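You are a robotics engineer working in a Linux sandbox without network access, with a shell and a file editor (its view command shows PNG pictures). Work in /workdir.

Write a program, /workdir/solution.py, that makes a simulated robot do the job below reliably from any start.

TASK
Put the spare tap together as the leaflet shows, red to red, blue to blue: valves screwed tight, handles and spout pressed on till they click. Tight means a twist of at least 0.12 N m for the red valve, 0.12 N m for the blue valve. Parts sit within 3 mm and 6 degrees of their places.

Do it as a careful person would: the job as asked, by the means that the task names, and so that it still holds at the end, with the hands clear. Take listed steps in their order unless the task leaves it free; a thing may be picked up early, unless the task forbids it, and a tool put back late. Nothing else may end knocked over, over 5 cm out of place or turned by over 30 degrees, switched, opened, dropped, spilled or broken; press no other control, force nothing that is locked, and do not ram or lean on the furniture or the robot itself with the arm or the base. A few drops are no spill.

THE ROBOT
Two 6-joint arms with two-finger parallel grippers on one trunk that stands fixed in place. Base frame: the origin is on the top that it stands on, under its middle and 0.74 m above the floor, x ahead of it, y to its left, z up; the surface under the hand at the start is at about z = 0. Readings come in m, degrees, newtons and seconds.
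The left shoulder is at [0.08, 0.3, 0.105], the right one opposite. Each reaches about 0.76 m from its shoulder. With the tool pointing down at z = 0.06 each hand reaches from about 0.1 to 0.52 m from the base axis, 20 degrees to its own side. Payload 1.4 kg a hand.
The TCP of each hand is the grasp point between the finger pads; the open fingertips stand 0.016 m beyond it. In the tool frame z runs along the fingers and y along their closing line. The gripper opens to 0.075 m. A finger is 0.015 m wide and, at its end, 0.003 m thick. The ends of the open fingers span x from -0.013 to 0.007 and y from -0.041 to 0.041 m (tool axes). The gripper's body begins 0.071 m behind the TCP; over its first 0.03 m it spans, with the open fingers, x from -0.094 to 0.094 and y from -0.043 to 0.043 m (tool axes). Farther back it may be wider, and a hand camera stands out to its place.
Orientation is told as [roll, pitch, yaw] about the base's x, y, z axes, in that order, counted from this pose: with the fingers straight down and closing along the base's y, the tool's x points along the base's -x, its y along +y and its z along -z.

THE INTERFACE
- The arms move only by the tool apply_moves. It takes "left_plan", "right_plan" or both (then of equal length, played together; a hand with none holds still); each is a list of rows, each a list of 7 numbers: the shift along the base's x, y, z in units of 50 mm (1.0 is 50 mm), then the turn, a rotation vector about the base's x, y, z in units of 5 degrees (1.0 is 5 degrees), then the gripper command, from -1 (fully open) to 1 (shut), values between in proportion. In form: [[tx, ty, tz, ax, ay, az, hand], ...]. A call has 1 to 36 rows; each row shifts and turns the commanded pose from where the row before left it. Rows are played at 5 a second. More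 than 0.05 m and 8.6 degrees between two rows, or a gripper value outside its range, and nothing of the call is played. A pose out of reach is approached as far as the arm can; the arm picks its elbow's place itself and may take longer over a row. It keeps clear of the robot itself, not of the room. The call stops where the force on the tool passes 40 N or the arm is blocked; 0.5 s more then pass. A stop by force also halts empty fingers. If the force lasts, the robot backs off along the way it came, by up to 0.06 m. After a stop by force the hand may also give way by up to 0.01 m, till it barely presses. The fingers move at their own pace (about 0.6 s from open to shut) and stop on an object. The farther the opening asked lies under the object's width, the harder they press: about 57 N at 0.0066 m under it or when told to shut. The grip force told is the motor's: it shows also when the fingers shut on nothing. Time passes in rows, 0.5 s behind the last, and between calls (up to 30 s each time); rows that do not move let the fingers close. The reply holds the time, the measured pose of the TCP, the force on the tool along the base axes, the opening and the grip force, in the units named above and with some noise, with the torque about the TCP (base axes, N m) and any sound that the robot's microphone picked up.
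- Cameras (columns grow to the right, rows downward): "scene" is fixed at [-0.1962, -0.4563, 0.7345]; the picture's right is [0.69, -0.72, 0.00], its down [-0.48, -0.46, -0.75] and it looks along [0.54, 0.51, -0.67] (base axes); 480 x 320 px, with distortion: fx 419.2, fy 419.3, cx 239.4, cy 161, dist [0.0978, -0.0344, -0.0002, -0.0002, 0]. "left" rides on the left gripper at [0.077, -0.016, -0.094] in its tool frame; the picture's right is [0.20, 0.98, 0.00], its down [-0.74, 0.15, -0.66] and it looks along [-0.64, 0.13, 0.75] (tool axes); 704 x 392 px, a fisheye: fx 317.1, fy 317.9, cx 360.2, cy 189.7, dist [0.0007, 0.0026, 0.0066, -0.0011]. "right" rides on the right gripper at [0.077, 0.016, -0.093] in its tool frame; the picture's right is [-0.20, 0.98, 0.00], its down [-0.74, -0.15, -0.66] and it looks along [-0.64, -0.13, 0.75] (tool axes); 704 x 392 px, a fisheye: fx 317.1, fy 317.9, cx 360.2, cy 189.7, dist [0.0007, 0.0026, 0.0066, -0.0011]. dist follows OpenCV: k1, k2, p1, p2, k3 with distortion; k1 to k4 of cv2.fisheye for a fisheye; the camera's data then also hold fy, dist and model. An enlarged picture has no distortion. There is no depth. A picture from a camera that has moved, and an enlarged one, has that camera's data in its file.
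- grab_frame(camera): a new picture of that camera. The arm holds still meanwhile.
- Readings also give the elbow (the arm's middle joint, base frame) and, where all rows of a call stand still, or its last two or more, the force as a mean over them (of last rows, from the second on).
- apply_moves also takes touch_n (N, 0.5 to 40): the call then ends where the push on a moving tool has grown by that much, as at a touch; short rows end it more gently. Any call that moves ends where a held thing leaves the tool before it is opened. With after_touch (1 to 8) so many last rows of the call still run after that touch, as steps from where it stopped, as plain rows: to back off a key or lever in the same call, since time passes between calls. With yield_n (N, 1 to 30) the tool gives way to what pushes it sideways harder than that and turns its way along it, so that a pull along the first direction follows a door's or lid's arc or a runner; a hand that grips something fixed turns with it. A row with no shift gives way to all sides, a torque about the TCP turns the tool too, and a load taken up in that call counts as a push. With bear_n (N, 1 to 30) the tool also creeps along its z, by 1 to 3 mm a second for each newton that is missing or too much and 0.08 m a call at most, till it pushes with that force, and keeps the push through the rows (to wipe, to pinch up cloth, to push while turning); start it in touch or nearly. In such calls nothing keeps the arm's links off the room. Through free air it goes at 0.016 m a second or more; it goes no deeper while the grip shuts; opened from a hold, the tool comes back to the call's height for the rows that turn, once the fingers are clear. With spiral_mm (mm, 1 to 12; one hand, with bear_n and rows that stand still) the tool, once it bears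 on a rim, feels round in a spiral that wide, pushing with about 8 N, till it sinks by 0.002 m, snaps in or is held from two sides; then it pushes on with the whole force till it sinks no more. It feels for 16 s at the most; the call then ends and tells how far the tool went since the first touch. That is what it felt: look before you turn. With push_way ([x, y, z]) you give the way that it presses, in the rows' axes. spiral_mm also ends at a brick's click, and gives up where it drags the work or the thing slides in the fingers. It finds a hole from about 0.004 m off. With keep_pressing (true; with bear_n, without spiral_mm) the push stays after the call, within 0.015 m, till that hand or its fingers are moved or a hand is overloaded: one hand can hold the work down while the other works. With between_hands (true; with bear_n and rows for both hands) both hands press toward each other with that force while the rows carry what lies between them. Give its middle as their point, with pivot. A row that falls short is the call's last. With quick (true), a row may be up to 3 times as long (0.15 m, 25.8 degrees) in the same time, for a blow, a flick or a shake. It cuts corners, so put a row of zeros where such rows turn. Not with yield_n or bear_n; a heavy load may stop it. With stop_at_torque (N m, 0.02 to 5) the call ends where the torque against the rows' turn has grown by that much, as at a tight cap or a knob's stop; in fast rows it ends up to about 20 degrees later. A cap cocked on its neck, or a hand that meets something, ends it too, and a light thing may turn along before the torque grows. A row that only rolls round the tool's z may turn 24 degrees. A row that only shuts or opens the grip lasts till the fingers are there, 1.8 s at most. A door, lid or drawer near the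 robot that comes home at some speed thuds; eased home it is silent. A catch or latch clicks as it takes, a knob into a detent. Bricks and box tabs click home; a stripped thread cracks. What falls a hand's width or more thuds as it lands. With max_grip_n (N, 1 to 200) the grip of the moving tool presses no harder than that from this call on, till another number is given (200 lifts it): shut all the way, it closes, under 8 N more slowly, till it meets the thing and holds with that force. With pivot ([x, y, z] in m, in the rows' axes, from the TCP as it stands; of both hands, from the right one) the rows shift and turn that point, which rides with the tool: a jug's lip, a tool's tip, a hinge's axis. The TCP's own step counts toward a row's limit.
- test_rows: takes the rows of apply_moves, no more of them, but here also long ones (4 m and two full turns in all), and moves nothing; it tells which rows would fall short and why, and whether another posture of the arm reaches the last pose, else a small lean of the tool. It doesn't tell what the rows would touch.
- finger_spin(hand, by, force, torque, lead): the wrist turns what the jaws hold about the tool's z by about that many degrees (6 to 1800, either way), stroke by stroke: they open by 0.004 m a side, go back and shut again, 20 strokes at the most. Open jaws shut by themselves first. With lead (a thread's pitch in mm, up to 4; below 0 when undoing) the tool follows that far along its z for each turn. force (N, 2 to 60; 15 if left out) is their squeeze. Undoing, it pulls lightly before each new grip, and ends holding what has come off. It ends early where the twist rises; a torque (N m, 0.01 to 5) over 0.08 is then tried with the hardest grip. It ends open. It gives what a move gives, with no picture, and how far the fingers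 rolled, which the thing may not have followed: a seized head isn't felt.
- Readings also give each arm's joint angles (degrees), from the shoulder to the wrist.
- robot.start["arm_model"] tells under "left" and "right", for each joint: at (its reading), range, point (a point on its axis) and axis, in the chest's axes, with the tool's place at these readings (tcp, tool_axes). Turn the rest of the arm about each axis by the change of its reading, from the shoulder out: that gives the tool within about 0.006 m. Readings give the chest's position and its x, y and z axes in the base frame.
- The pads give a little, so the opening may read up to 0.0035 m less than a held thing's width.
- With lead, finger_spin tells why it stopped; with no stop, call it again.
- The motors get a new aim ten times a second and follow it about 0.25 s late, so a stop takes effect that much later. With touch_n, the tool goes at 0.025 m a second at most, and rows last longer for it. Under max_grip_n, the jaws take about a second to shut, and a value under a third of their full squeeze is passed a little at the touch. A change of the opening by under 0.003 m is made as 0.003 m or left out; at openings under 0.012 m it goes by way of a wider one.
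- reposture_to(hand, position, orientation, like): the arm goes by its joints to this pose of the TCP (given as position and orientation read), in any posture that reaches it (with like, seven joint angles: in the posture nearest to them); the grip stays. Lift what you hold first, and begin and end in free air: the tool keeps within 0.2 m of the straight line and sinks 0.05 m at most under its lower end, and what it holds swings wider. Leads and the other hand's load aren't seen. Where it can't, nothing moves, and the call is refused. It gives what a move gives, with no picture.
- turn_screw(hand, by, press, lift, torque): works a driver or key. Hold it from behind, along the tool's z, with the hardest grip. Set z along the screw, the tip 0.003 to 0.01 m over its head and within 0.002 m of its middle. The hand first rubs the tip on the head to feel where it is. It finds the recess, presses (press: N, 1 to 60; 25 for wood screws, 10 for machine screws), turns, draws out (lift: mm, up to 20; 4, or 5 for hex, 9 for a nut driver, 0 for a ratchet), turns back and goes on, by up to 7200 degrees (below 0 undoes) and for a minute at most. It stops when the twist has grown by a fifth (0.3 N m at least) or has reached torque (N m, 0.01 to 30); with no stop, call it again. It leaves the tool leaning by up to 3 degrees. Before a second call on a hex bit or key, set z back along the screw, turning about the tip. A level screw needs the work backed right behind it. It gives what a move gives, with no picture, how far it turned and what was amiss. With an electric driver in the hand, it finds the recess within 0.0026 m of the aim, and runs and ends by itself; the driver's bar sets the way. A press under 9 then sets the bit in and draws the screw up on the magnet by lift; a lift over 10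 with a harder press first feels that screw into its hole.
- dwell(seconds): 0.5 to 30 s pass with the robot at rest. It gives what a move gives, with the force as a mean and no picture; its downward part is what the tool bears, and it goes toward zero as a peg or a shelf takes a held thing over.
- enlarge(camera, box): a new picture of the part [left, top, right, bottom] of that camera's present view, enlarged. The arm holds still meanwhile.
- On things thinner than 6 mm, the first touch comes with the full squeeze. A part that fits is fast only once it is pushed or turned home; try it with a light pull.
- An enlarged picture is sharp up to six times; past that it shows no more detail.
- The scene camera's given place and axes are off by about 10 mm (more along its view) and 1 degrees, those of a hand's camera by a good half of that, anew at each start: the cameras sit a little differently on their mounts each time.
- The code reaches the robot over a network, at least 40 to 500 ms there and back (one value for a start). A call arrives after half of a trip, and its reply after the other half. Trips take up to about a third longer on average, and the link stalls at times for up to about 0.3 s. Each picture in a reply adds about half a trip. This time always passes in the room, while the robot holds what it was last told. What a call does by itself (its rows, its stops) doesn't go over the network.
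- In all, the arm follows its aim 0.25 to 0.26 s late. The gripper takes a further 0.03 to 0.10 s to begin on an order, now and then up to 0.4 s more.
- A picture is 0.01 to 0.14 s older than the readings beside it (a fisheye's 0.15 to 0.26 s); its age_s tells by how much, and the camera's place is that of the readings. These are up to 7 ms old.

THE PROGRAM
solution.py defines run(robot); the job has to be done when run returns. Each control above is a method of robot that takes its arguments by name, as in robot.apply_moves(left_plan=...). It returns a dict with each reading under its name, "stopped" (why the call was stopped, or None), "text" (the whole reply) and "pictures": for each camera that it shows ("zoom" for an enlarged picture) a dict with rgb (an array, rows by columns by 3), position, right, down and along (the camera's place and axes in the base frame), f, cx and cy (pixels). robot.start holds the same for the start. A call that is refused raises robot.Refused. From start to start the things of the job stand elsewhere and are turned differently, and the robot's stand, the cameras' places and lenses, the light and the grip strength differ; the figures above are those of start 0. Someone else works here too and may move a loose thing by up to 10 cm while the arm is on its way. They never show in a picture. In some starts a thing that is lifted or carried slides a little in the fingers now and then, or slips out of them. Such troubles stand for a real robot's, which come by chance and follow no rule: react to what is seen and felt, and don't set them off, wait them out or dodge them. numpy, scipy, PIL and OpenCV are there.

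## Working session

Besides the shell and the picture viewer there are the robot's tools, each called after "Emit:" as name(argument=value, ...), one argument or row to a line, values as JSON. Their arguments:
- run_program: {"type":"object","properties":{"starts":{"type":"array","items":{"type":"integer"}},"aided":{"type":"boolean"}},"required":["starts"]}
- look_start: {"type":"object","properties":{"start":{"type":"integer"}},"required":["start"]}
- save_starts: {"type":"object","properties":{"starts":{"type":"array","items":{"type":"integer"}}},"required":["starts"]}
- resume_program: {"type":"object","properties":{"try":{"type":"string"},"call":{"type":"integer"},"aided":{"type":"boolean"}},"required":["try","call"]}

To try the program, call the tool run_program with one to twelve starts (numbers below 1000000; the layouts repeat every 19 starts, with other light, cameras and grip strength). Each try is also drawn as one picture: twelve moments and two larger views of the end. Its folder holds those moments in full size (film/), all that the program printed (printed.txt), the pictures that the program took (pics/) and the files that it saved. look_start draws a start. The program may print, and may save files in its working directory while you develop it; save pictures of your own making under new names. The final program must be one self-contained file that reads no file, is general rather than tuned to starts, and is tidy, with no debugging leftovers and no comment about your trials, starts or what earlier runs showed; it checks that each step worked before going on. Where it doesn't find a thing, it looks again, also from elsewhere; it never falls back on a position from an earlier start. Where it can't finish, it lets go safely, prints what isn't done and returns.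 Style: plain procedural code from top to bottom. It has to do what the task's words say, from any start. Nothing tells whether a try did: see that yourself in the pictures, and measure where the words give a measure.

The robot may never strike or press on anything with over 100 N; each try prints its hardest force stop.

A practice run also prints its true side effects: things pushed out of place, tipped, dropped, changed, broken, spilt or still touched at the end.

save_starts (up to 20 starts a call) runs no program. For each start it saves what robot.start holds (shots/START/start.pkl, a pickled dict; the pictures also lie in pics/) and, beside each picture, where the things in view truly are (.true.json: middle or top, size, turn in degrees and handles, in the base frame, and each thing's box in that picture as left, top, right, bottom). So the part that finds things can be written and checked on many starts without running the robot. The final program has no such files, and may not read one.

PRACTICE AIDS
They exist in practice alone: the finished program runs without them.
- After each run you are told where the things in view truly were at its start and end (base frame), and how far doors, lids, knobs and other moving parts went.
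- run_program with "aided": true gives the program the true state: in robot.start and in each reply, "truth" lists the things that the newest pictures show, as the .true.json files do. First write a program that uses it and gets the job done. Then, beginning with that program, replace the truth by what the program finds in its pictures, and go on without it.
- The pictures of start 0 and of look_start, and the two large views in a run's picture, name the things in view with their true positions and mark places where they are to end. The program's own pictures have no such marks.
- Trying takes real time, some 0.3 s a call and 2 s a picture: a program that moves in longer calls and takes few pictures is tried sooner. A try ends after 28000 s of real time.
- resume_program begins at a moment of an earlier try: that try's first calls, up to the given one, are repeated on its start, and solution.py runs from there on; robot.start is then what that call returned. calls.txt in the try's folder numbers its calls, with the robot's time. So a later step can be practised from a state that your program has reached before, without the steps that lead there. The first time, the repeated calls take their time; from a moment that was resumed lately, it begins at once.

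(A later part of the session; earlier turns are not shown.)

```bash
cd /workdir; cat src/c_vision.py src/d_arm.py
```

```text
# ---------------------------------------------------------------- fitting shapes to pictures

def prepare(cam):
    """Adds log brightness and colour, the colours counted from the table's grey."""
    L = np.log(cv2.GaussianBlur(cam["rgb"].astype(np.float32), (0, 0), 0.7) + 12)
    red, yellow = L[..., 0] - L[..., 1], L[..., 1] - L[..., 2]
    v, u = np.mgrid[:L.shape[0], :L.shape[1]]
    cam["blind"] = np.hypot(u - cam["c"][0], v - cam["c"][1]) > (1.09 * cam["f"][0] if cam["fisheye"] else 1e4)
    cam["hidden"] = cam["blind"]
    X = on_level(cam, np.dstack([u, v])[::6, ::6], 0)
    table = (np.abs(X[..., 0] - 0.22) < 0.26) & (np.abs(X[..., 1]) < 0.65) & (v[::6, ::6] < 0.6 * len(v))
    grey = (np.abs(red) < 0.3) & (np.abs(yellow) < 0.25) & ~cam["blind"]
    pick = grey[::6, ::6] & (table | (table.sum() < 300))
    cam["red"] = red - (np.median(red[::6, ::6][pick]) if pick.any() else 0)
    cam["yellow"] = yellow - (np.median(yellow[::6, ::6][pick]) if pick.any() else 0)
    cam["light"] = L.mean(2)
    cam["features"] = np.dstack([cam["light"], 1.4 * cam["red"], 1.6 * cam["yellow"]])
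    return cam


def sample(image, uv):
    uv = np.asarray(uv, np.float32)
    pts = uv.reshape(-1, 2)
    pts = np.pad(pts, ((0, -len(pts) % 512 + 512), (0, 0))).reshape(-1, 512, 2)
    out = cv2.remap(np.asarray(image, np.float32), pts, None, cv2.INTER_LINEAR, borderMode=cv2.BORDER_REPLICATE)
    return out.reshape(-1, *image.shape[2:])[:uv.size // 2].reshape(uv.shape[:-1] + image.shape[2:])


def shows(cam, uv):
    h, w = cam["hidden"].shape
    u, v = np.clip(uv[..., 0], 0, w - 1).round().astype(int), np.clip(uv[..., 1], 0, h - 1).round().astype(int)
    return (u > 2) & (u < w - 3) & (v > 2) & (v < h - 3) & ~cam["hidden"][v, u]


def hull_mask(cam, X, grow=0):
    """The pixels that the convex hull of some points covers."""
    mask = np.zeros(cam["hidden"].shape, np.uint8)
    X = X[unit(X - cam["T"][:3, 3]) @ cam["T"][:3, 2] > 0.1]
    if len(X) > 2:
        hull = cv2.convexHull(np.clip(project(cam, X), -9000, 9000).round().astype(np.int32))
        cv2.fillConvexPoly(mask, hull, 1)
        if grow:
            cv2.polylines(mask, [hull], True, 1, 2 * int(grow) + 1)
    return mask > 0


def model_mask(cam, model, T, grow=2):
    mask = np.zeros(cam["hidden"].shape, bool)
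    eye = apply(inv(T), cam["T"][:3, 3])
    for solid in model:
        X = apply(T, outline([solid], eye, 0.004)[0]) if solid["kind"] != "lathe" or len(solid["rings"]) else None
        if solid["kind"] == "lathe":
            X = apply(T, outline([{**solid, "rings": solid["profile"]}], eye, 0.003)[0])
        if solid["kind"] == "bow":
            X = X.reshape(2, -1, 3)
            for k in range(0, X.shape[1] - 1, 4):
                mask |= hull_mask(cam, X[:, k:k + 6].reshape(-1, 3), grow)
        else:
            mask |= hull_mask(cam, X, grow)
    return mask


def hand_mask(cam, tool, gap):
    tip = [(6.5, 0, 16.5), (6.5, 2.5, 16.5), (-6, 0, 17.3), (-6, 2.5, 17), (7.6, 6.5, -13), (7.6, 0, -13), (-32, 0.5, -13)]
    root = [(7.6, 6.5, -13), (7.6, 0, -13), (-32, 0.5, -13), (8, 21.5, -49), (7, 25.5, -56), (7, 25.5, -69),
            (7, 1, -69), (-75, 2, -60), (-75, 25, -69)]
    mask = np.zeros(cam["hidden"].shape, bool)
    for s in (-1, 1):
        for points in (tip, root):
            mask |= hull_mask(cam, apply(tool, (np.array(points) * MM + [0, gap / 2, 0]) * [1, s, 1]), 3)
    for y in np.arange(-66, 66, 12):
        corners = [(x, y + d, z) for x in (8, -30) for d in (0, 12) for z in (-59, -85)]
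        mask |= hull_mask(cam, apply(tool, np.array(corners) * MM), 3)
    return mask


def edges_in(cam, model, T, pixels=4):
    eye = apply(inv(T), cam["T"][:3, 3])
    X, D = outline(model, eye, pixels * norm(eye) / cam["f"][0])
    ok = shows(cam, project(cam, apply(T, X)))
    ok[ok] = in_sight(model, X[ok], eye)
    return X[ok], D[ok]


def with_normals(cam, T, X, D):
    uv = project(cam, apply(T, X))
    t = unit(project(cam, apply(T, X + D * 1e-4)) - uv)
    return uv, np.stack([-t[..., 1], t[..., 0]], -1)


def nearest_edges(cam, uv, n, sigma):
    """For each point, the offset along its normal to the likeliest edge, and a weight from 0 to 1."""
    reach = np.ceil(2.5 * sigma) + 2
    s = np.arange(-reach, reach + 0.01, 0.5)
    line = uv[:, None] + n[:, None] * s[:, None]
    profile = sum(sample(cam["features"], line + k * n[:, None, ::-1] * [1, -1]) for k in (-1.2, 0, 1.2)) / 3
    G = norm(profile[:, 2:] - profile[:, :-2], axis=-1) * shows(cam, line[:, 1:-1])
    a, b, c = G[:, :-2], G[:, 1:-1], G[:, 2:]
    w = (b >= a) * (b > c) * (a > 0) * (c > 0) * b ** 2 / (b ** 2 + 0.06 ** 2) * np.exp(-0.5 * (s[2:-2] / sigma) ** 2)
    best = np.arange(len(w)), w.argmax(1)
    fine = 0.25 * (a - c) / np.minimum(a - 2 * b + c, -1e-9)
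    return s[2:-2][best[1]] + np.clip(fine[best], -0.5, 0.5), w[best]


def fit(cams, model, T, spread, sigmas=(5, 3.5, 2.5, 1.5, 1.1), prior=None):
    """Moves a shape till its edges lie on those in the pictures.

    spread is how far it may shift along and turn about its own axes from the prior pose.
    Gives the pose, the share of its edges that were found, and the information matrix of the pose."""
    prior, stiff = T if prior is None else prior, 1 / np.array(spread, float) ** 2
    for sigma in sigmas:
        seen = [(cam, *edges_in(cam, model, T)) for cam in cams]
        for _ in range(3):
            H, g, weights = np.zeros((6, 6)), np.zeros(6), [np.zeros(3)]
            for cam, X, D in seen:
                if len(X) < 3:
                    continue
                uv, n = with_normals(cam, T, X, D)
                d, w = nearest_edges(cam, uv, n, sigma)
                J = ((project(cam, apply(T @ NUDGES, X)) - uv) * n).sum(-1) / 1e-5
                H += J * w @ J.T / sigma ** 2
                g += J * w @ d / sigma ** 2
                weights.append(w)
            T = T @ twist(np.linalg.solve(H + np.diag(stiff), g - stiff * untwist(inv(prior) @ T)))
    return T, np.concatenate(weights).mean(), H


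NUDGES = np.array([twist(x) for x in np.eye(6) * 1e-5])


def edge_field(cam, blur):
    """Edge directions as doubled angles, their lengths near 1 on a clear edge."""
    if ("field", blur) not in cam:
        F = cv2.GaussianBlur(cam["features"], (0, 0), blur)
        gx, gy = cv2.Sobel(F, -1, 1, 0) / 8, cv2.Sobel(F, -1, 0, 1) / 8
        xx, xy, yy = (gx * gx).sum(2), (gx * gy).sum(2), (gy * gy).sum(2)
        cam["field", blur] = np.dstack([xx - yy, 2 * xy]) / (xx + yy + (0.05 / (0.5 + blur)) ** 2)[..., None]
    return cam["field", blur]


def edge_scores(cam, uv, n, blur):
    field = sample(edge_field(cam, blur), uv)
    return (field[..., 0] * (n[..., 0] ** 2 - n[..., 1] ** 2) + field[..., 1] * 2 * n[..., 0] * n[..., 1]) * shows(cam, uv)


def slide(cam, model, T, reach):
    """The pose, turned about the camera by up to reach pixels, at which the shape's edges agree best."""
    X, D = edges_in(cam, model, T, 5)
    if len(X) < 8:
        return T
    uv, n = with_normals(cam, T, X, D)
    steps = np.arange(-reach, reach + 1, 2.0)
    shifts = np.stack(np.meshgrid(steps, steps), -1).reshape(-1, 2)
    score = edge_scores(cam, uv + shifts[:, None], n, 1.5).mean(1) - 0.05 * (shifts ** 2).sum(1) / reach ** 2
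    R = swing(*rays(cam, uv.mean(0) + np.array([[0, 0], shifts[score.argmax()]])))
    return frame(cam["T"][:3, 3] - R @ cam["T"][:3, 3], R) @ T


# ---------------------------------------------------------------- finding things

GRID = np.array([-0.06, -0.86]), np.array([0.70, 0.90])


def from_above(cam, image, z, cell):
    """An image spread over the level z, zero where the camera doesn't see it, and the cells' places."""
    x, y = np.meshgrid(*(np.arange(a, b, cell) for a, b in zip(*GRID)), indexing="ij")
    X = np.dstack([x, y, 0 * x + z])
    uv = project(cam, X)
    return sample(image, uv) * (shows(cam, uv) & (unit(X - cam["T"][:3, 3])[..., 2] < -0.4)), X


def is_wood(cam):
    return (cam["yellow"] > 0.2) & (cam["yellow"] < 0.65) & (cam["red"] > 0.1) & (cam["red"] < 0.6)


def boards(cam, half, z, count):
    """The likeliest poses of a wooden board of that size whose top is at z."""
    cell = 0.005
    wood, X = from_above(cam, is_wood(cam) * 2.0 - 1, z, cell)
    offsets = np.stack(np.meshgrid(*[np.arange(-33, 34) * cell] * 2, indexing="ij"), -1)
    yaws, scores = np.arange(-90, 90, 5) * DEG, []
    for yaw in yaws:
        out = (np.abs(offsets @ about(2, yaw)[:2, :2]) - half).max(-1)
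        kernel = ((out < 0) - 0.6 * ((out > 0.004) & (out < 0.02))) / (out < 0).sum()
        scores.append(cv2.filter2D(wood + 0.4 * np.abs(wood), -1, kernel, borderType=cv2.BORDER_CONSTANT))
    scores, found = np.array(scores), []
    for _ in range(count):
        k, i, j = np.unravel_index(scores.argmax(), scores.shape)
        if scores[k, i, j] > 0.3:
            found.append(flat(*X[i, j, :2], yaws[k]))
        scores[:, norm(X - X[i, j], axis=-1) < 0.05] = 0
    return found


ANY_POSE = [0.03] * 3 + [6 * DEG] * 3


def fit_anyhow(cam, model, T, reach=24):
    T, _, _ = fit([cam], model, slide(cam, model, T, reach), [0.02] * 3 + [4 * DEG] * 3, (7, 5, 3.5))
    return fit([cam], model, T, ANY_POSE, (3.5, 2.5, 1.5, 1.1))


# ---------------------------------------------------------------- the arms

DOWN = np.diag([-1.0, 1.0, -1.0])
UPPER_ARM, FOREARM, FOREARM_BEND, WRIST_LINK = 0.264, 0.2523, 13.75 * DEG, 0.074
WRIST_TO_TCP = np.array([0.0436, 0.0, 0.1665])
# Joints: heading, shoulder, elbow, wrist pitch, wrist sway, roll.
LOWEST = np.array([-140, -60, 22, -86, -84, -116]) * DEG
HIGHEST = np.array([140, 110, 160, 87, 84, 116]) * DEG
OPEN = 0.075


def arm_base(hand):
    return np.array([0.06, 0.3 * SIDE[hand], 0.0])


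def chain(hand, q):
    """Shoulder, elbow, wrist pitch joint and tool frame for any array of postures."""
    heading, a, b, c, sway, roll = np.moveaxis(q, -1, 0)
    out = np.stack([np.cos(heading), np.sin(heading), 0 * heading], -1)

    def link(length, lean):
        return length * (out * np.sin(lean)[..., None] + UP * np.cos(lean)[..., None])

    shoulder = arm_base(hand) + 0.02 * out + 0.105 * UP
    elbow = shoulder + link(UPPER_ARM, a)
    wrist = elbow + link(FOREARM, a + b - FOREARM_BEND)
    R = about(2, heading) @ about(1, a + b + c - np.pi) @ about(0, sway) @ DOWN @ about(2, roll)
    return shoulder, elbow, wrist, frame(wrist + link(WRIST_LINK, a + b + c) + R @ WRIST_TO_TCP, R)


def forward(hand, q):
    return chain(hand, q)[3]


def inverse(hand, T):
    """Postures for any array of tool frames; the elbow comes out straight where they are too far."""
    R = T[..., :3, :3]
    W = T[..., :3, 3] - R @ WRIST_TO_TCP - arm_base(hand)
    heading = np.arctan2(W[..., 1], W[..., 0])
    A = about(2, -heading) @ R
    x, z = A[..., 0], A[..., 2]
    lean = wrap(np.arctan2(z[..., 0], z[..., 2]) - 2.0) + 2.0
    u = np.hypot(W[..., 0], W[..., 1]) - 0.02 - WRIST_LINK * np.sin(lean)
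    v = W[..., 2] - 0.105 - WRIST_LINK * np.cos(lean)
    bend = np.arccos(np.clip((u * u + v * v - UPPER_ARM ** 2 - FOREARM ** 2) / (2 * UPPER_ARM * FOREARM), -1, 1))
    a = np.arctan2(u, v) - np.arctan2(FOREARM * np.sin(bend), UPPER_ARM + FOREARM * np.cos(bend))
    x0 = -about(1, lean - np.pi)[..., 0]
    roll = np.arctan2((np.cross(x0, x) * z).sum(-1), (x0 * x).sum(-1))
    b = bend + FOREARM_BEND
    return np.stack([heading, a, b, lean - a - b, np.arcsin(np.clip(z[..., 1], -1, 1)), roll], -1)


def joint_room(q):
    return np.minimum(q - LOWEST, HIGHEST - q).min(-1)


# ---------------------------------------------------------------- keeping clear

# Balls (x, y, z, radius in mm) that fill a finger, y from its pad, and the rest of the hand.
FINGER_BALLS = np.array([
    (4.5, 1.2, 15, 1.5), (-4.5, 1.2, 15.5, 1.5), (4.5, 2, 8, 2.2), (-3, 2, 8, 2.2), (-11, 2, 8, 2.2),
    (4, 2.5, 0, 3), (-7, 2.5, 0, 3), (-18, 2.5, 0, 3), (3, 3.5, -12, 4), (-12, 3.5, -12, 4), (-27, 3.5, -12, 4),
    (0, 6, -26, 7), (-18, 6, -26, 7), (-36, 6, -26, 7), (-3, 9, -41, 10), (-26, 9, -41, 10), (-48, 9, -41, 10),
    (-5, 12, -59, 13), (-31, 12, -59, 13), (-57, 12, -59, 13), (-83, 12, -61, 13)]) * MM
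BODY_BALLS = np.array(
    [(x, y, -77, 15) for x in (-7, -44, -81) for y in (-30, 0, 30)]
    + [(-82, 0, -97, 18), (-44, 0, -100, 31), (-44, 0, -132, 33), (-44, 0, -168, 40)]) * MM
CAMERA_BALLS = np.array([(5, 3, -116, 9), (25, 6, -112, 9), (45, 10, -108, 9), (64, 13, -104, 9), (85, 17, -100, 21)]) * MM


def hand_balls(hand, gap, load=None):
    finger = FINGER_BALLS + [0, gap / 2, 0, 0]
    balls = [finger, finger * [1, -1, 1, 1], BODY_BALLS, CAMERA_BALLS * [1, -SIDE[hand], 1, 1]]
    return np.vstack(balls if load is None else balls + [load])


def link_balls(shoulder, elbow, wrist):
    t = np.linspace(0, 1, 6)[:, None]
    upper = shoulder[..., None, :] * (1 - t) + elbow[..., None, :] * t
    fore = elbow[..., None, :] * (1 - t[1:]) + wrist[..., None, :] * t[1:]
    return np.concatenate([upper, fore], -2), np.array([50, 40, 36, 36, 40, 48, 52, 48, 42, 40, 42]) * MM


def block(T, half, round_by=0.0):
    """An obstacle: a box, rounded about its z; with no half width it is a cylinder."""
    return inv(T), np.array(half, float), round_by, T[:3, 3], norm(half) + round_by


def room_to(blocks, X, radii):
    """The smallest distance from balls to the obstacles, for each leading index of X."""
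    room = np.full(X.shape[:-2], 1.0)
    low, high = X.reshape(-1, 3).min(0), X.reshape(-1, 3).max(0)
    for to_local, half, round_by, centre, size in blocks:
        if norm(centre - np.clip(centre, low, high)) > size + 0.1:
            continue
        d = np.abs(apply(to_local, X)) - half
        a = np.hypot(np.maximum(d[..., 0], 0), np.maximum(d[..., 1], 0)) + np.minimum(d[..., :2].max(-1), 0) - round_by
        b = d[..., 2]
        d = np.hypot(np.maximum(a, 0), np.maximum(b, 0)) + np.minimum(np.maximum(a, b), 0)
        room = np.minimum(room, (d - radii).min(-1))
    return room


def clearance(hand, q, balls, blocks, table=0.0):
    """How far a hand and its arm are from the table, the obstacles and the arm's own links."""
    shoulder, elbow, wrist, T = chain(hand, q)
    X = apply(T, balls[:, :3])
    links, radii = link_balls(shoulder, elbow, wrist)
    room = np.minimum(room_to(blocks, X, balls[:, 3]), room_to(blocks, links[..., 2:, :], radii[2:]))
    room = np.minimum(room, (X[..., 2] - balls[:, 3]).min(-1) - table)
    big = balls[:, 3] > 0.012
    own = np.concatenate([links[..., :7, :], shoulder[..., None, :] * [1, 1, 0.4]], -2)
    apart = norm(X[..., big, None, :] - own[..., None, :, :], axis=-1) - balls[big, 3, None] - np.r_[radii[:7], 0.055]
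    return np.minimum(room, np.where(apart.min((-1, -2)) > 0.008, 1.0, -0.01))


def between(q0, q1, step=3 * DEG):
    return np.linspace(q0, q1, int(np.abs(q1 - q0).max() / step) + 2)


def find_path(hand, q0, q1, balls, blocks, margin=0.03):
    """Postures to pass through from q0 to q1: straight if that is clear, else by two growing trees."""
    ends = np.array([q0, q1])
    places = forward(hand, ends)[:, :3, 3]
    at_ends = clearance(hand, ends, balls, blocks)
    at_ends = np.minimum(0.75 * at_ends, at_ends - 0.002)

    def clear(a, b):
        q = between(a, b)
        away = norm(forward(hand, q)[:, None, :3, 3] - places, axis=-1)
        return (clearance(hand, q, balls, blocks) > np.minimum((at_ends + 0.12 * away).min(1), margin)).all()

    if clear(q0, q1):
        return [q0, q1]
    rng = np.random.default_rng(0)
    trees = [[[q0]], [[q1]]]
    for trial in range(700):
        spread = min(0.15 + trial / 400, 0.8) * np.array([0.6, 1, 1, 1.2, 1, 1])
        aim = q0 + (q1 - q0) * rng.random() + rng.normal(size=6) * spread - np.array([0, 0.7, 0.5, 0, 0, 0]) * spread
        aim = np.clip(aim, LOWEST, HIGHEST)
        reached = []
        for tree in trees:
            branch = min(tree, key=lambda b: norm(b[-1] - aim))
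            for part in (1, 0.3):
                q = branch[-1] + (aim - branch[-1]) * part
                if clear(branch[-1], q):
                    tree.append(branch + [q])
                    if part == 1:
                        reached.append(tree[-1])
                    break
        if len(reached) == 2:
            path, short = reached[0] + reached[1][-2::-1], [q0]
            while len(path) > 1:
                k = next(k for k in range(len(path) - 1, 0, -1) if k == 1 or clear(path[0], path[k]))
                path = path[k:]
                short.append(path[0])
            return short
    raise Trouble(f"no clear way for the {hand} arm")


def rows_through(frames, grip, step=0.045, turn=8.2 * DEG):
    """Rows for apply_moves that lead through a close sequence of tool frames."""
    cost = [max(norm(b[:3, 3] - a[:3, 3]) / step, norm(rvec(b[:3, :3] @ a[:3, :3].T)) / turn) + 1e-6
            for a, b in zip(frames[:-1], frames[1:])]
    total = np.r_[0, np.cumsum(cost)]
    rows, last = [], frames[0]
    for s in np.linspace(0, total[-1], int(np.ceil(total[-1])) + 1)[1:]:
        k = min(np.searchsorted(total, s), len(cost)) - 1
        a, b, t = frames[k], frames[k + 1], (s - total[k]) / cost[k]
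        T = frame(a[:3, 3] + t * (b[:3, 3] - a[:3, 3]), rot(t * rvec(b[:3, :3] @ a[:3, :3].T)) @ a[:3, :3])
        rows.append([*((T[:3, 3] - last[:3, 3]) / 0.05), *(rvec(T[:3, :3] @ last[:3, :3].T) / (5 * DEG)), grip])
        last = T
    return [[float(v) for v in row] for row in rows]
```

```bash
cd /workdir; cat dev/mini.py dev/env.py dev/util.py dev/sheet.py dev/t9.py; cat solution.py | tail -80
```

```text
import pickle
LOG=[]; READ={}
def call(robot,name,**k):
    r=getattr(robot,name)(**k); LOG.append((name,k,r))
    if 'left_position' in r: READ.update(r)
    return r
def tool(h): return frame(READ[h+'_position'],Rotation.from_euler('xyz',READ[h+'_orientation'],degrees=True).as_matrix()@DOWN)
def mirror(h,q): return np.array(q)*DEG*([1]*6 if h=='right' else [-1,1,1,1,-1,-1])
def run_rows(robot,plans,**k):
    n=max(len(v) for v in plans.values()); plans={h:v+[[0]*6+[v[-1][6]]]*(n-len(v)) for h,v in plans.items()}
    for i in range(0,n,36): r=call(robot,'apply_moves',**{h+'_plan':v[i:i+36] for h,v in plans.items()},**k)
    return r
def joint_rows(h,path,g=-1):
    q=np.vstack([between(a,b,2*DEG)[1:] for a,b in zip(path[:-1],path[1:])])
    return rows_through([tool(h)]+list(forward(h,q)),g)
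def lift(robot):
    run_rows(robot,{h:rows_through([tool(h),raised(tool(h),.02),frame(tool(h)[:3,3]*[1,1,0]+[-.01,0,.27],about(1,-33*DEG)@DOWN)],-1) for h in HANDS})
import glob
for f in sorted(glob.glob('/workdir/src/*.py'))+['/workdir/dev/util.py']: exec(compile(open(f).read(),f,'exec'))
import pickle,glob,sys,time,json
sys.path.insert(0,'/workdir/dev')
from sheet import sheet
np.set_printoptions(precision=2,suppress=True,linewidth=200)
SC=np.array([1e3]*3+[1/DEG]*3)
def draw(cam,items,scale=1,gain=1,mask=False):
    im=cam['rgb'][:,:,::-1].astype(float)*gain
    if mask: im[cam['hidden']]=im[cam['hidden']]*.6+[60,0,0]
    im=cv2.resize(np.clip(im,0,255).astype(np.uint8),None,fx=scale,fy=scale,interpolation=cv2.INTER_CUBIC)
    for model,T in items:
        X,D=edges_in(cam,model,T,3)
        for u in (project(cam,apply(T,X))+.5)*scale-.5: cv2.circle(im,(int(round(u[0])),int(round(u[1]))),0 if scale<3 else 1,(0,255,0),-1)
    return im
def read_tool(r,h): return frame(r[h+'_position'],Rotation.from_euler('xyz',r[h+'_orientation'],degrees=True).as_matrix()@DOWN)
def views(path):
    out=[]; hist={h:[] for h in HANDS}
    for n,k,r in pickle.load(open(path+'/log.pkl','rb')):
        if 'left_position' in r:
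            R=r
            for h in HANDS: hist[h].append(inverse(h,read_tool(r,h)))
        if n in('grab_frame','enlarge') and k['camera']!='scene':
            h=k['camera']; c=prepare(camera_of(list(r['pictures'].values())[0])); c.update(hand=h,tool=read_tool(R,h),gap=R[h+'_finger_gap'],hist=list(hist[h]),truth=r.get('truth')); out.append(c)
    return out
def refine(data,fn,G,spread,sigmas=(3,2,1.5,1,1,1),px=3):
    G=dict(G); G0=dict(G); keys=list(spread); groups=[]
    for d in data:
        if not any(d['g'] is g for g in groups): groups.append(d['g'])
    N=len(keys)+6*len(groups)
    for sigma in sigmas:
      for it in range(2):
        H=np.zeros((N,N)); b=np.zeros(N); q=[]
        for d in data:
            c=d['c']; T=d['g']['T']; o=len(keys)+6*[g is d['g'] for g in groups].index(True)
            eye=apply(inv(T),c['T'][:3,3]); step=px*d.get('k',1)*norm(eye)/c['f'][0]; m=fn(G)
            X,D=outline(m,eye,step); ok=shows(c,project(c,apply(T,X)))&in_sight(m,X,eye)
            uv,n=with_normals(c,T,X[ok],D[ok]); e,w=nearest_edges(c,uv,n,sigma*d.get('k',1)); q.append(w.mean())
            J=np.zeros((len(uv),N))
            for i,k in enumerate(keys):
                X2,_=outline(fn({**G,k:G[k]+1e-4}),eye,step)
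                if len(X2)==len(X): J[:,i]=((project(c,apply(T,X2[ok]))-uv)*n).sum(1)/1e-4
            J[:,o:o+6]=(((project(c,apply(T@NUDGES,X[ok]))-uv)*n).sum(-1)/1e-5).T
            w=w*d.get('w',1)/(sigma*d.get('k',1))**2; H+=J.T@(J*w[:,None]); b+=J.T@(w*e)
        P=1/np.r_[[spread[k] for k in keys],np.concatenate([g['spread'] for g in groups])]**2
        x0=np.r_[[G[k]-G0[k] for k in keys],np.concatenate([untwist(inv(g['T0'])@g['T']) for g in groups])]
        x=np.linalg.solve(H+np.diag(P),b-P*x0)
        for i,k in enumerate(keys): G[k]+=x[i]
        for j,g in enumerate(groups): g['T']=g['T']@twist(x[len(keys)+6*j:][:6])
    sd=np.sqrt(np.diag(np.linalg.inv(H+np.diag(P))))
    print('quality',np.round(np.mean(q),2),'dict('+', '.join(f'{k}={G[k]:.2f}' for k in G)+')'); print('unsure',{k:round(float(sd[i]),2) for i,k in enumerate(keys) if sd[i]>.25})
    return G
import sys,cv2,numpy as np
def sheet(ims,out,cols=2,w=None,labels=None):
    H=max(i.shape[0] for i in ims);W=max(i.shape[1] for i in ims)
    t=[]
    for k,i in enumerate(ims):
        c=np.zeros((H,W,3),np.uint8); c[:i.shape[0],:i.shape[1]]=i if i.ndim==3 else i[...,None]
        if w: c=cv2.resize(c,(w,int(H*w/W)),interpolation=cv2.INTER_AREA if w<W else cv2.INTER_CUBIC)
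        if labels: cv2.putText(c,str(labels[k]),(4,16),0,0.5,(0,255,255),1)
        t.append(c)
    while len(t)%cols: t.append(np.zeros_like(t[0]))
    cv2.imwrite(out,np.vstack([np.hstack(t[i:i+cols]) for i in range(0,len(t),cols)]))
if __name__=='__main__':
    out,cols,w=sys.argv[1],int(sys.argv[2]),int(sys.argv[3]); f=sys.argv[4:]
    sheet([cv2.imread(x) for x in f],out,cols,w or None,[x.split('/')[-1][:-4] for x in f])
exec(open('dev/env.py').read())
out={}
for d in sorted(glob.glob('runs/009_*')):
    V=views(d)
    for h in HANDS:
        W=[c for c in V if c['hand']==h]; m=finger_edges(h,OPEN); M=[]
        for c in W[:6]:
            T,q,_=fit([c],m,frame(slide(c,m,c['tool'],30)[:3,3],c['tool'][:3,:3]),[.006]*3+[.35*DEG]*3,(8,6,4,2.5,1.5,1.1),prior=c['tool']); M.append(untwist(inv(c['tool'])@T))
        M=twist(np.median(M,0))
        for c in W: c['hidden']=c['blind']|hand_mask(c,c['tool']@M,OPEN); c['M']=M
        tap=max([fit_anyhow(c,TAP,B) for c in W[:4] for B in boards(c,[.045,.135],.02,4)],key=lambda r:r[1])[0]
        for c in W:
            T,q,H=max([fit_anyhow(c,TAP,t,50) for t in (tap,flat(*tap[:2,3],yaw_of(tap)))],key=lambda r:r[1]); c.update(tap=T,q=q,H=H)
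        out[d[-2:],h]=W; print(d,h,np.array([c['q'] for c in W]))
        for c in W:
            for k in list(c):
                if isinstance(k,tuple): del c[k]
D=[dict(c=c,g=dict(T=c['tap'],T0=c['tap'],spread=[.02]*3+[.1]*3)) for W in out.values() for c in W[4:13:2] if c['q']>.55]
G=refine(D,tap_model,TAP_G,{k:2 for k in TAP_G if k not in('L','cz')})
res={}
for k,W in out.items():
    res[k]=[]
    for c in W:
        T,q,H=fit([c],tap_model(G),c['tap'],ANY_POSE,(2,1.5,1.1,1.1))
        res[k].append(dict(tap=T,q=q,H=H,tool=c['tool'],cam=c['T'],M=c['M'],hist=c['hist'],n=len(edges_in(c,TAP,T)[0])))
pickle.dump(res,open('v/calib.pkl','wb'))
                    break
        if len(reached) == 2:
            path, short = reached[0] + reached[1][-2::-1], [q0]
            while len(path) > 1:
                k = next(k for k in range(len(path) - 1, 0, -1) if k == 1 or clear(path[0], path[k]))
                path = path[k:]
                short.append(path[0])
            return short
    raise Trouble(f"no clear way for the {hand} arm")


def rows_through(frames, grip, step=0.045, turn=8.2 * DEG):
    """Rows for apply_moves that lead through a close sequence of tool frames."""
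    cost = [max(norm(b[:3, 3] - a[:3, 3]) / step, norm(rvec(b[:3, :3] @ a[:3, :3].T)) / turn) + 1e-6
            for a, b in zip(frames[:-1], frames[1:])]
    total = np.r_[0, np.cumsum(cost)]
    rows, last = [], frames[0]
    for s in np.linspace(0, total[-1], int(np.ceil(total[-1])) + 1)[1:]:
        k = min(np.searchsorted(total, s), len(cost)) - 1
        a, b, t = frames[k], frames[k + 1], (s - total[k]) / cost[k]
        T = frame(a[:3, 3] + t * (b[:3, 3] - a[:3, 3]), rot(t * rvec(b[:3, :3] @ a[:3, :3].T)) @ a[:3, :3])
        rows.append([*((T[:3, 3] - last[:3, 3]) / 0.05), *(rvec(T[:3, :3] @ last[:3, :3].T) / (5 * DEG)), grip])
        last = T
    return [[float(v) for v in row] for row in rows]


import pickle
LOG=[]; READ={}
def call(robot,name,**k):
    r=getattr(robot,name)(**k); LOG.append((name,k,r))
    if 'left_position' in r: READ.update(r)
    return r
def tool(h): return frame(READ[h+'_position'],Rotation.from_euler('xyz',READ[h+'_orientation'],degrees=True).as_matrix()@DOWN)
def mirror(h,q): return np.array(q)*DEG*([1]*6 if h=='right' else [-1,1,1,1,-1,-1])
def run_rows(robot,plans,**k):
    n=max(len(v) for v in plans.values()); plans={h:v+[[0]*6+[v[-1][6]]]*(n-len(v)) for h,v in plans.items()}
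    for i in range(0,n,36): r=call(robot,'apply_moves',**{h+'_plan':v[i:i+36] for h,v in plans.items()},**k)
    return r
def joint_rows(h,path,g=-1):
    q=np.vstack([between(a,b,2*DEG)[1:] for a,b in zip(path[:-1],path[1:])])
    return rows_through([tool(h)]+list(forward(h,q)),g)
def lift(robot):
    run_rows(robot,{h:rows_through([tool(h),raised(tool(h),.02),frame(tool(h)[:3,3]*[1,1,0]+[-.01,0,.27],about(1,-33*DEG)@DOWN)],-1) for h in HANDS})
def run(robot):
    READ.update(robot.start); LOG.append(('start',{},robot.start))
    truth={t['name']:t for t in robot.start['truth']}
    lift(robot); cams=[]
    for q in [[-5,-14,90,72,45,105],[22,-30,100,80,35,110],[-20,-35,98,82,35,108],[-58,-38,103,82,24,111]]:
        run_rows(robot,{h:joint_rows(h,[inverse(h,tool(h)),mirror(h,q)]) for h in HANDS})
        for h in HANDS:
            r=call(robot,'grab_frame',camera=h); c=prepare(camera_of(r['pictures'][h])); c.update(hand=h,M=inv(tool(h))@c['T']); cams.append(c)
            c['hidden']=c['blind']|hand_mask(c,tool(h),OPEN)
            truth.update({t['name']:t for t in r['truth']})
    tap=max([fit_anyhow(c,TAP,B) for c in cams for B in boards(c,[.045,.135],.02,4)],key=lambda r:r[1])[0]
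    tap=flat(*tap[:2,3],yaw_of(tap))
    rng=np.random.default_rng(1)
    for h in HANDS:
        o='right' if h=='left' else 'left'
        B=[block(tap,[.05,.14,.08]),block(np.eye(4),[0,0,1],.05),block(flat(.75,0),[.05,2,2])]
        for n in('swan spout','filter spout','tap leaflet'):
            t=truth.get(n)
            if t: B.append(block(flat(*t['centre'][:2],t['yaw']*DEG,t['centre'][2]),np.array(t['size'])/2))
        B.append(block(tool(o),[.06,.06,.15]))
        c=dict([c for c in cams if c['hand']==h][0])
        Q=rng.uniform(LOWEST+.1,HIGHEST-.05,(400000,6)); T=forward(h,Q); C=T@c['M']
        Y=np.einsum('nij,ni->nj',C[:,:3,:3],tap[:3,3]+[0,0,.04]-C[:,:3,3]); d=norm(Y,axis=1)
        ok=(d<.27)&(Y[:,2]/d>.8)&(Y[:,1]/d<-.08)&(Y[:,1]/d>-.4)&(C[:,2,2]<-.35)&(T[:,2,2]<-.5); Q=Q[ok]
        Q=Q[clearance(h,Q,hand_balls(h,OPEN),B,.03)>.035][:9]; print(h,len(Q))
        Q=list(Q); q=inverse(h,tool(h)); seq=[]
        while Q:
            k=np.argmin([np.abs(x-q).max() for x in Q]); q=Q.pop(k); seq.append(q)
        for q in seq:
            try: path=find_path(h,inverse(h,tool(h)),q,hand_balls(h,OPEN),B,.04)
            except Trouble: continue
            run_rows(robot,{h:joint_rows(h,path)}); call(robot,'grab_frame',camera=h)
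            if np.abs(inverse(h,tool(h))-q).max()>2*DEG: print('short',h,(q/DEG).round(),(inverse(h,tool(h))/DEG).round())
        for s in(1,-1):
            run_rows(robot,{h:joint_rows(h,[inverse(h,tool(h)),q+s*np.array([3,-2,2,1,3,3])*DEG,q])}); call(robot,'grab_frame',camera=h)
        run_rows(robot,{h:joint_rows(h,find_path(h,inverse(h,tool(h)),mirror(h,[-58,-38,103,82,24,111]),hand_balls(h,OPEN),B,.04))})
    pickle.dump(LOG,open('log.pkl','wb'))
```

View /workdir/start0/pics/000_scene.png

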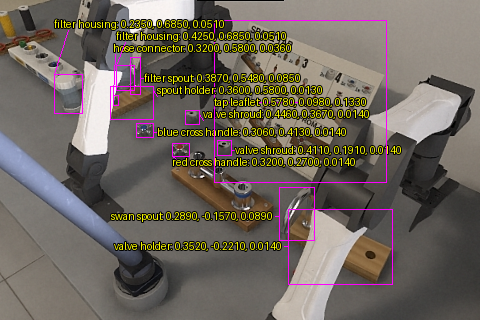

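```bash
cd /workdir; ls runs; ls v | head -80; cat shots/0/pics/000_scene.true.json | head -150
```

```text
002_start1
003_start1
004_start1
005_start1
006_start1
008_start0
008_start3
008_start4
009_start10
009_start5
009_start7
009_start8
a.png
b.png
calib.pkl
m0.png
m1.png
tapdata.pkl
{"time_s": 0.0, "things": [{"name": "valve shroud", "centre": [0.446, 0.367, 0.014], "size": [0.039, 0.039, 0.027], "yaw": -143.0, "tilt": 0, "foot_top_z": [0.0, 0.027], "box": [185, 110, 199, 124]}, {"name": "valve shroud", "centre": [0.411, 0.191, 0.014], "size": [0.039, 0.039, 0.027], "yaw": 81.0, "tilt": 0, "foot_top_z": [0.0, 0.027], "box": [217, 140, 231, 155]}, {"name": "red valve", "centre": [0.221, -0.228, 0.013], "size": [0.027, 0.027, 0.062], "yaw": -122.0, "tilt": 93, "foot_top_z": [-0.002, 0.028]}, {"name": "red cross handle", "centre": [0.32, 0.27, 0.014], "size": [0.057, 0.057, 0.027], "yaw": 7.0, "tilt": 0, "foot_top_z": [0.0, 0.027], "box": [172, 143, 189, 156]}, {"name": "blue valve", "centre": [0.437, -0.203, 0.011], "size": [0.027, 0.027, 0.062], "yaw": 145.0, "tilt": 99, "foot_top_z": [-0.012, 0.034]}, {"name": "blue cross handle", "centre": [0.306, 0.413, 0.014], "size": [0.057, 0.057, 0.027], "yaw": 96.0, "tilt": 0, "foot_top_z": [0.0, 0.027], "box": [136, 123, 153, 137]}, {"name": "swan spout", "centre": [0.289, -0.157, 0.089], "size": [0.028, 0.125, 0.166], "yaw": -84.0, "tilt": 2, "foot_top_z": [0.003, 0.174], "box": [279, 187, 314, 240]}, {"name": "valve holder", "centre": [0.352, -0.221, 0.014], "size": [0.2, 0.08, 0.027], "yaw": -80.0, "tilt": 0, "foot_top_z": [0.0, 0.027], "box": [288, 209, 392, 284]}, {"name": "tap leaflet", "centre": [0.578, 0.098, 0.133], "size": [0.42, 0.193, 0.265], "yaw": -91.0, "tilt": 0, "foot_top_z": [0.0, 0.265], "box": [214, 20,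 386, 182]}, {"name": "filter spout", "centre": [0.387, 0.548, 0.085], "size": [0.018, 0.085, 0.159], "yaw": -30.0, "tilt": 3, "foot_top_z": [0.004, 0.167], "box": [130, 57, 140, 94]}, {"name": "hose connector", "centre": [0.32, 0.58, 0.036], "size": [0.019, 0.019, 0.05], "yaw": -90.0, "tilt": 0, "foot_top_z": [0.011, 0.061], "box": [113, 95, 118, 105]}, {"name": "spout holder", "centre": [0.36, 0.58, 0.013], "size": [0.07, 0.15, 0.025], "yaw": -90.0, "tilt": 0, "foot_top_z": [0.0, 0.025], "box": [110, 86, 153, 119]}, {"name": "flow knob", "centre": [0.23, 0.58, 0.011], "size": [0.028, 0.028, 0.021], "yaw": -90.0, "tilt": 0, "foot_top_z": [0.0, 0.021]}, {"name": "filter housing", "centre": [0.425, 0.685, 0.051], "size": [0.056, 0.056, 0.102], "yaw": -90.0, "tilt": 0, "foot_top_z": [0.0, 0.102], "box": [116, 65, 134, 90]}, {"name": "filter housing", "centre": [0.33, 0.685, 0.051], "size": [0.056, 0.056, 0.102], "yaw": -90.0, "tilt": 0, "foot_top_z": [0.0, 0.102]}, {"name": "filter housing", "centre": [0.235, 0.685, 0.051], "size": [0.056, 0.056, 0.102], "yaw": -90.0, "tilt": 0, "foot_top_z": [0.0, 0.102], "box": [54, 74, 82, 113]}]}
```

```bash
cd /workdir; ls runs/009_start5/pics | head -40; python3 dev/sheet.py v/a.png 2 704 $(ls runs/009_start5/pics/*.png | sed -n '4,11p')
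```

```text
000_left.json
000_left.png
000_right.json
000_right.png
000_scene.json
000_scene.png
004_left.json
004_left.png
005_right.json
005_right.png
007_left.json
007_left.png
008_right.json
008_right.png
011_left.json
011_left.png
012_right.json
012_right.png
014_left.json
014_left.png
015_right.json
015_right.png
018_left.json
018_left.png
020_left.json
020_left.png
022_left.json
022_left.png
025_left.json
025_left.png
027_left.json
027_left.png
029_left.json
029_left.png
032_left.json
032_left.png
034_left.json
034_left.png
037_left.json
037_left.png
```

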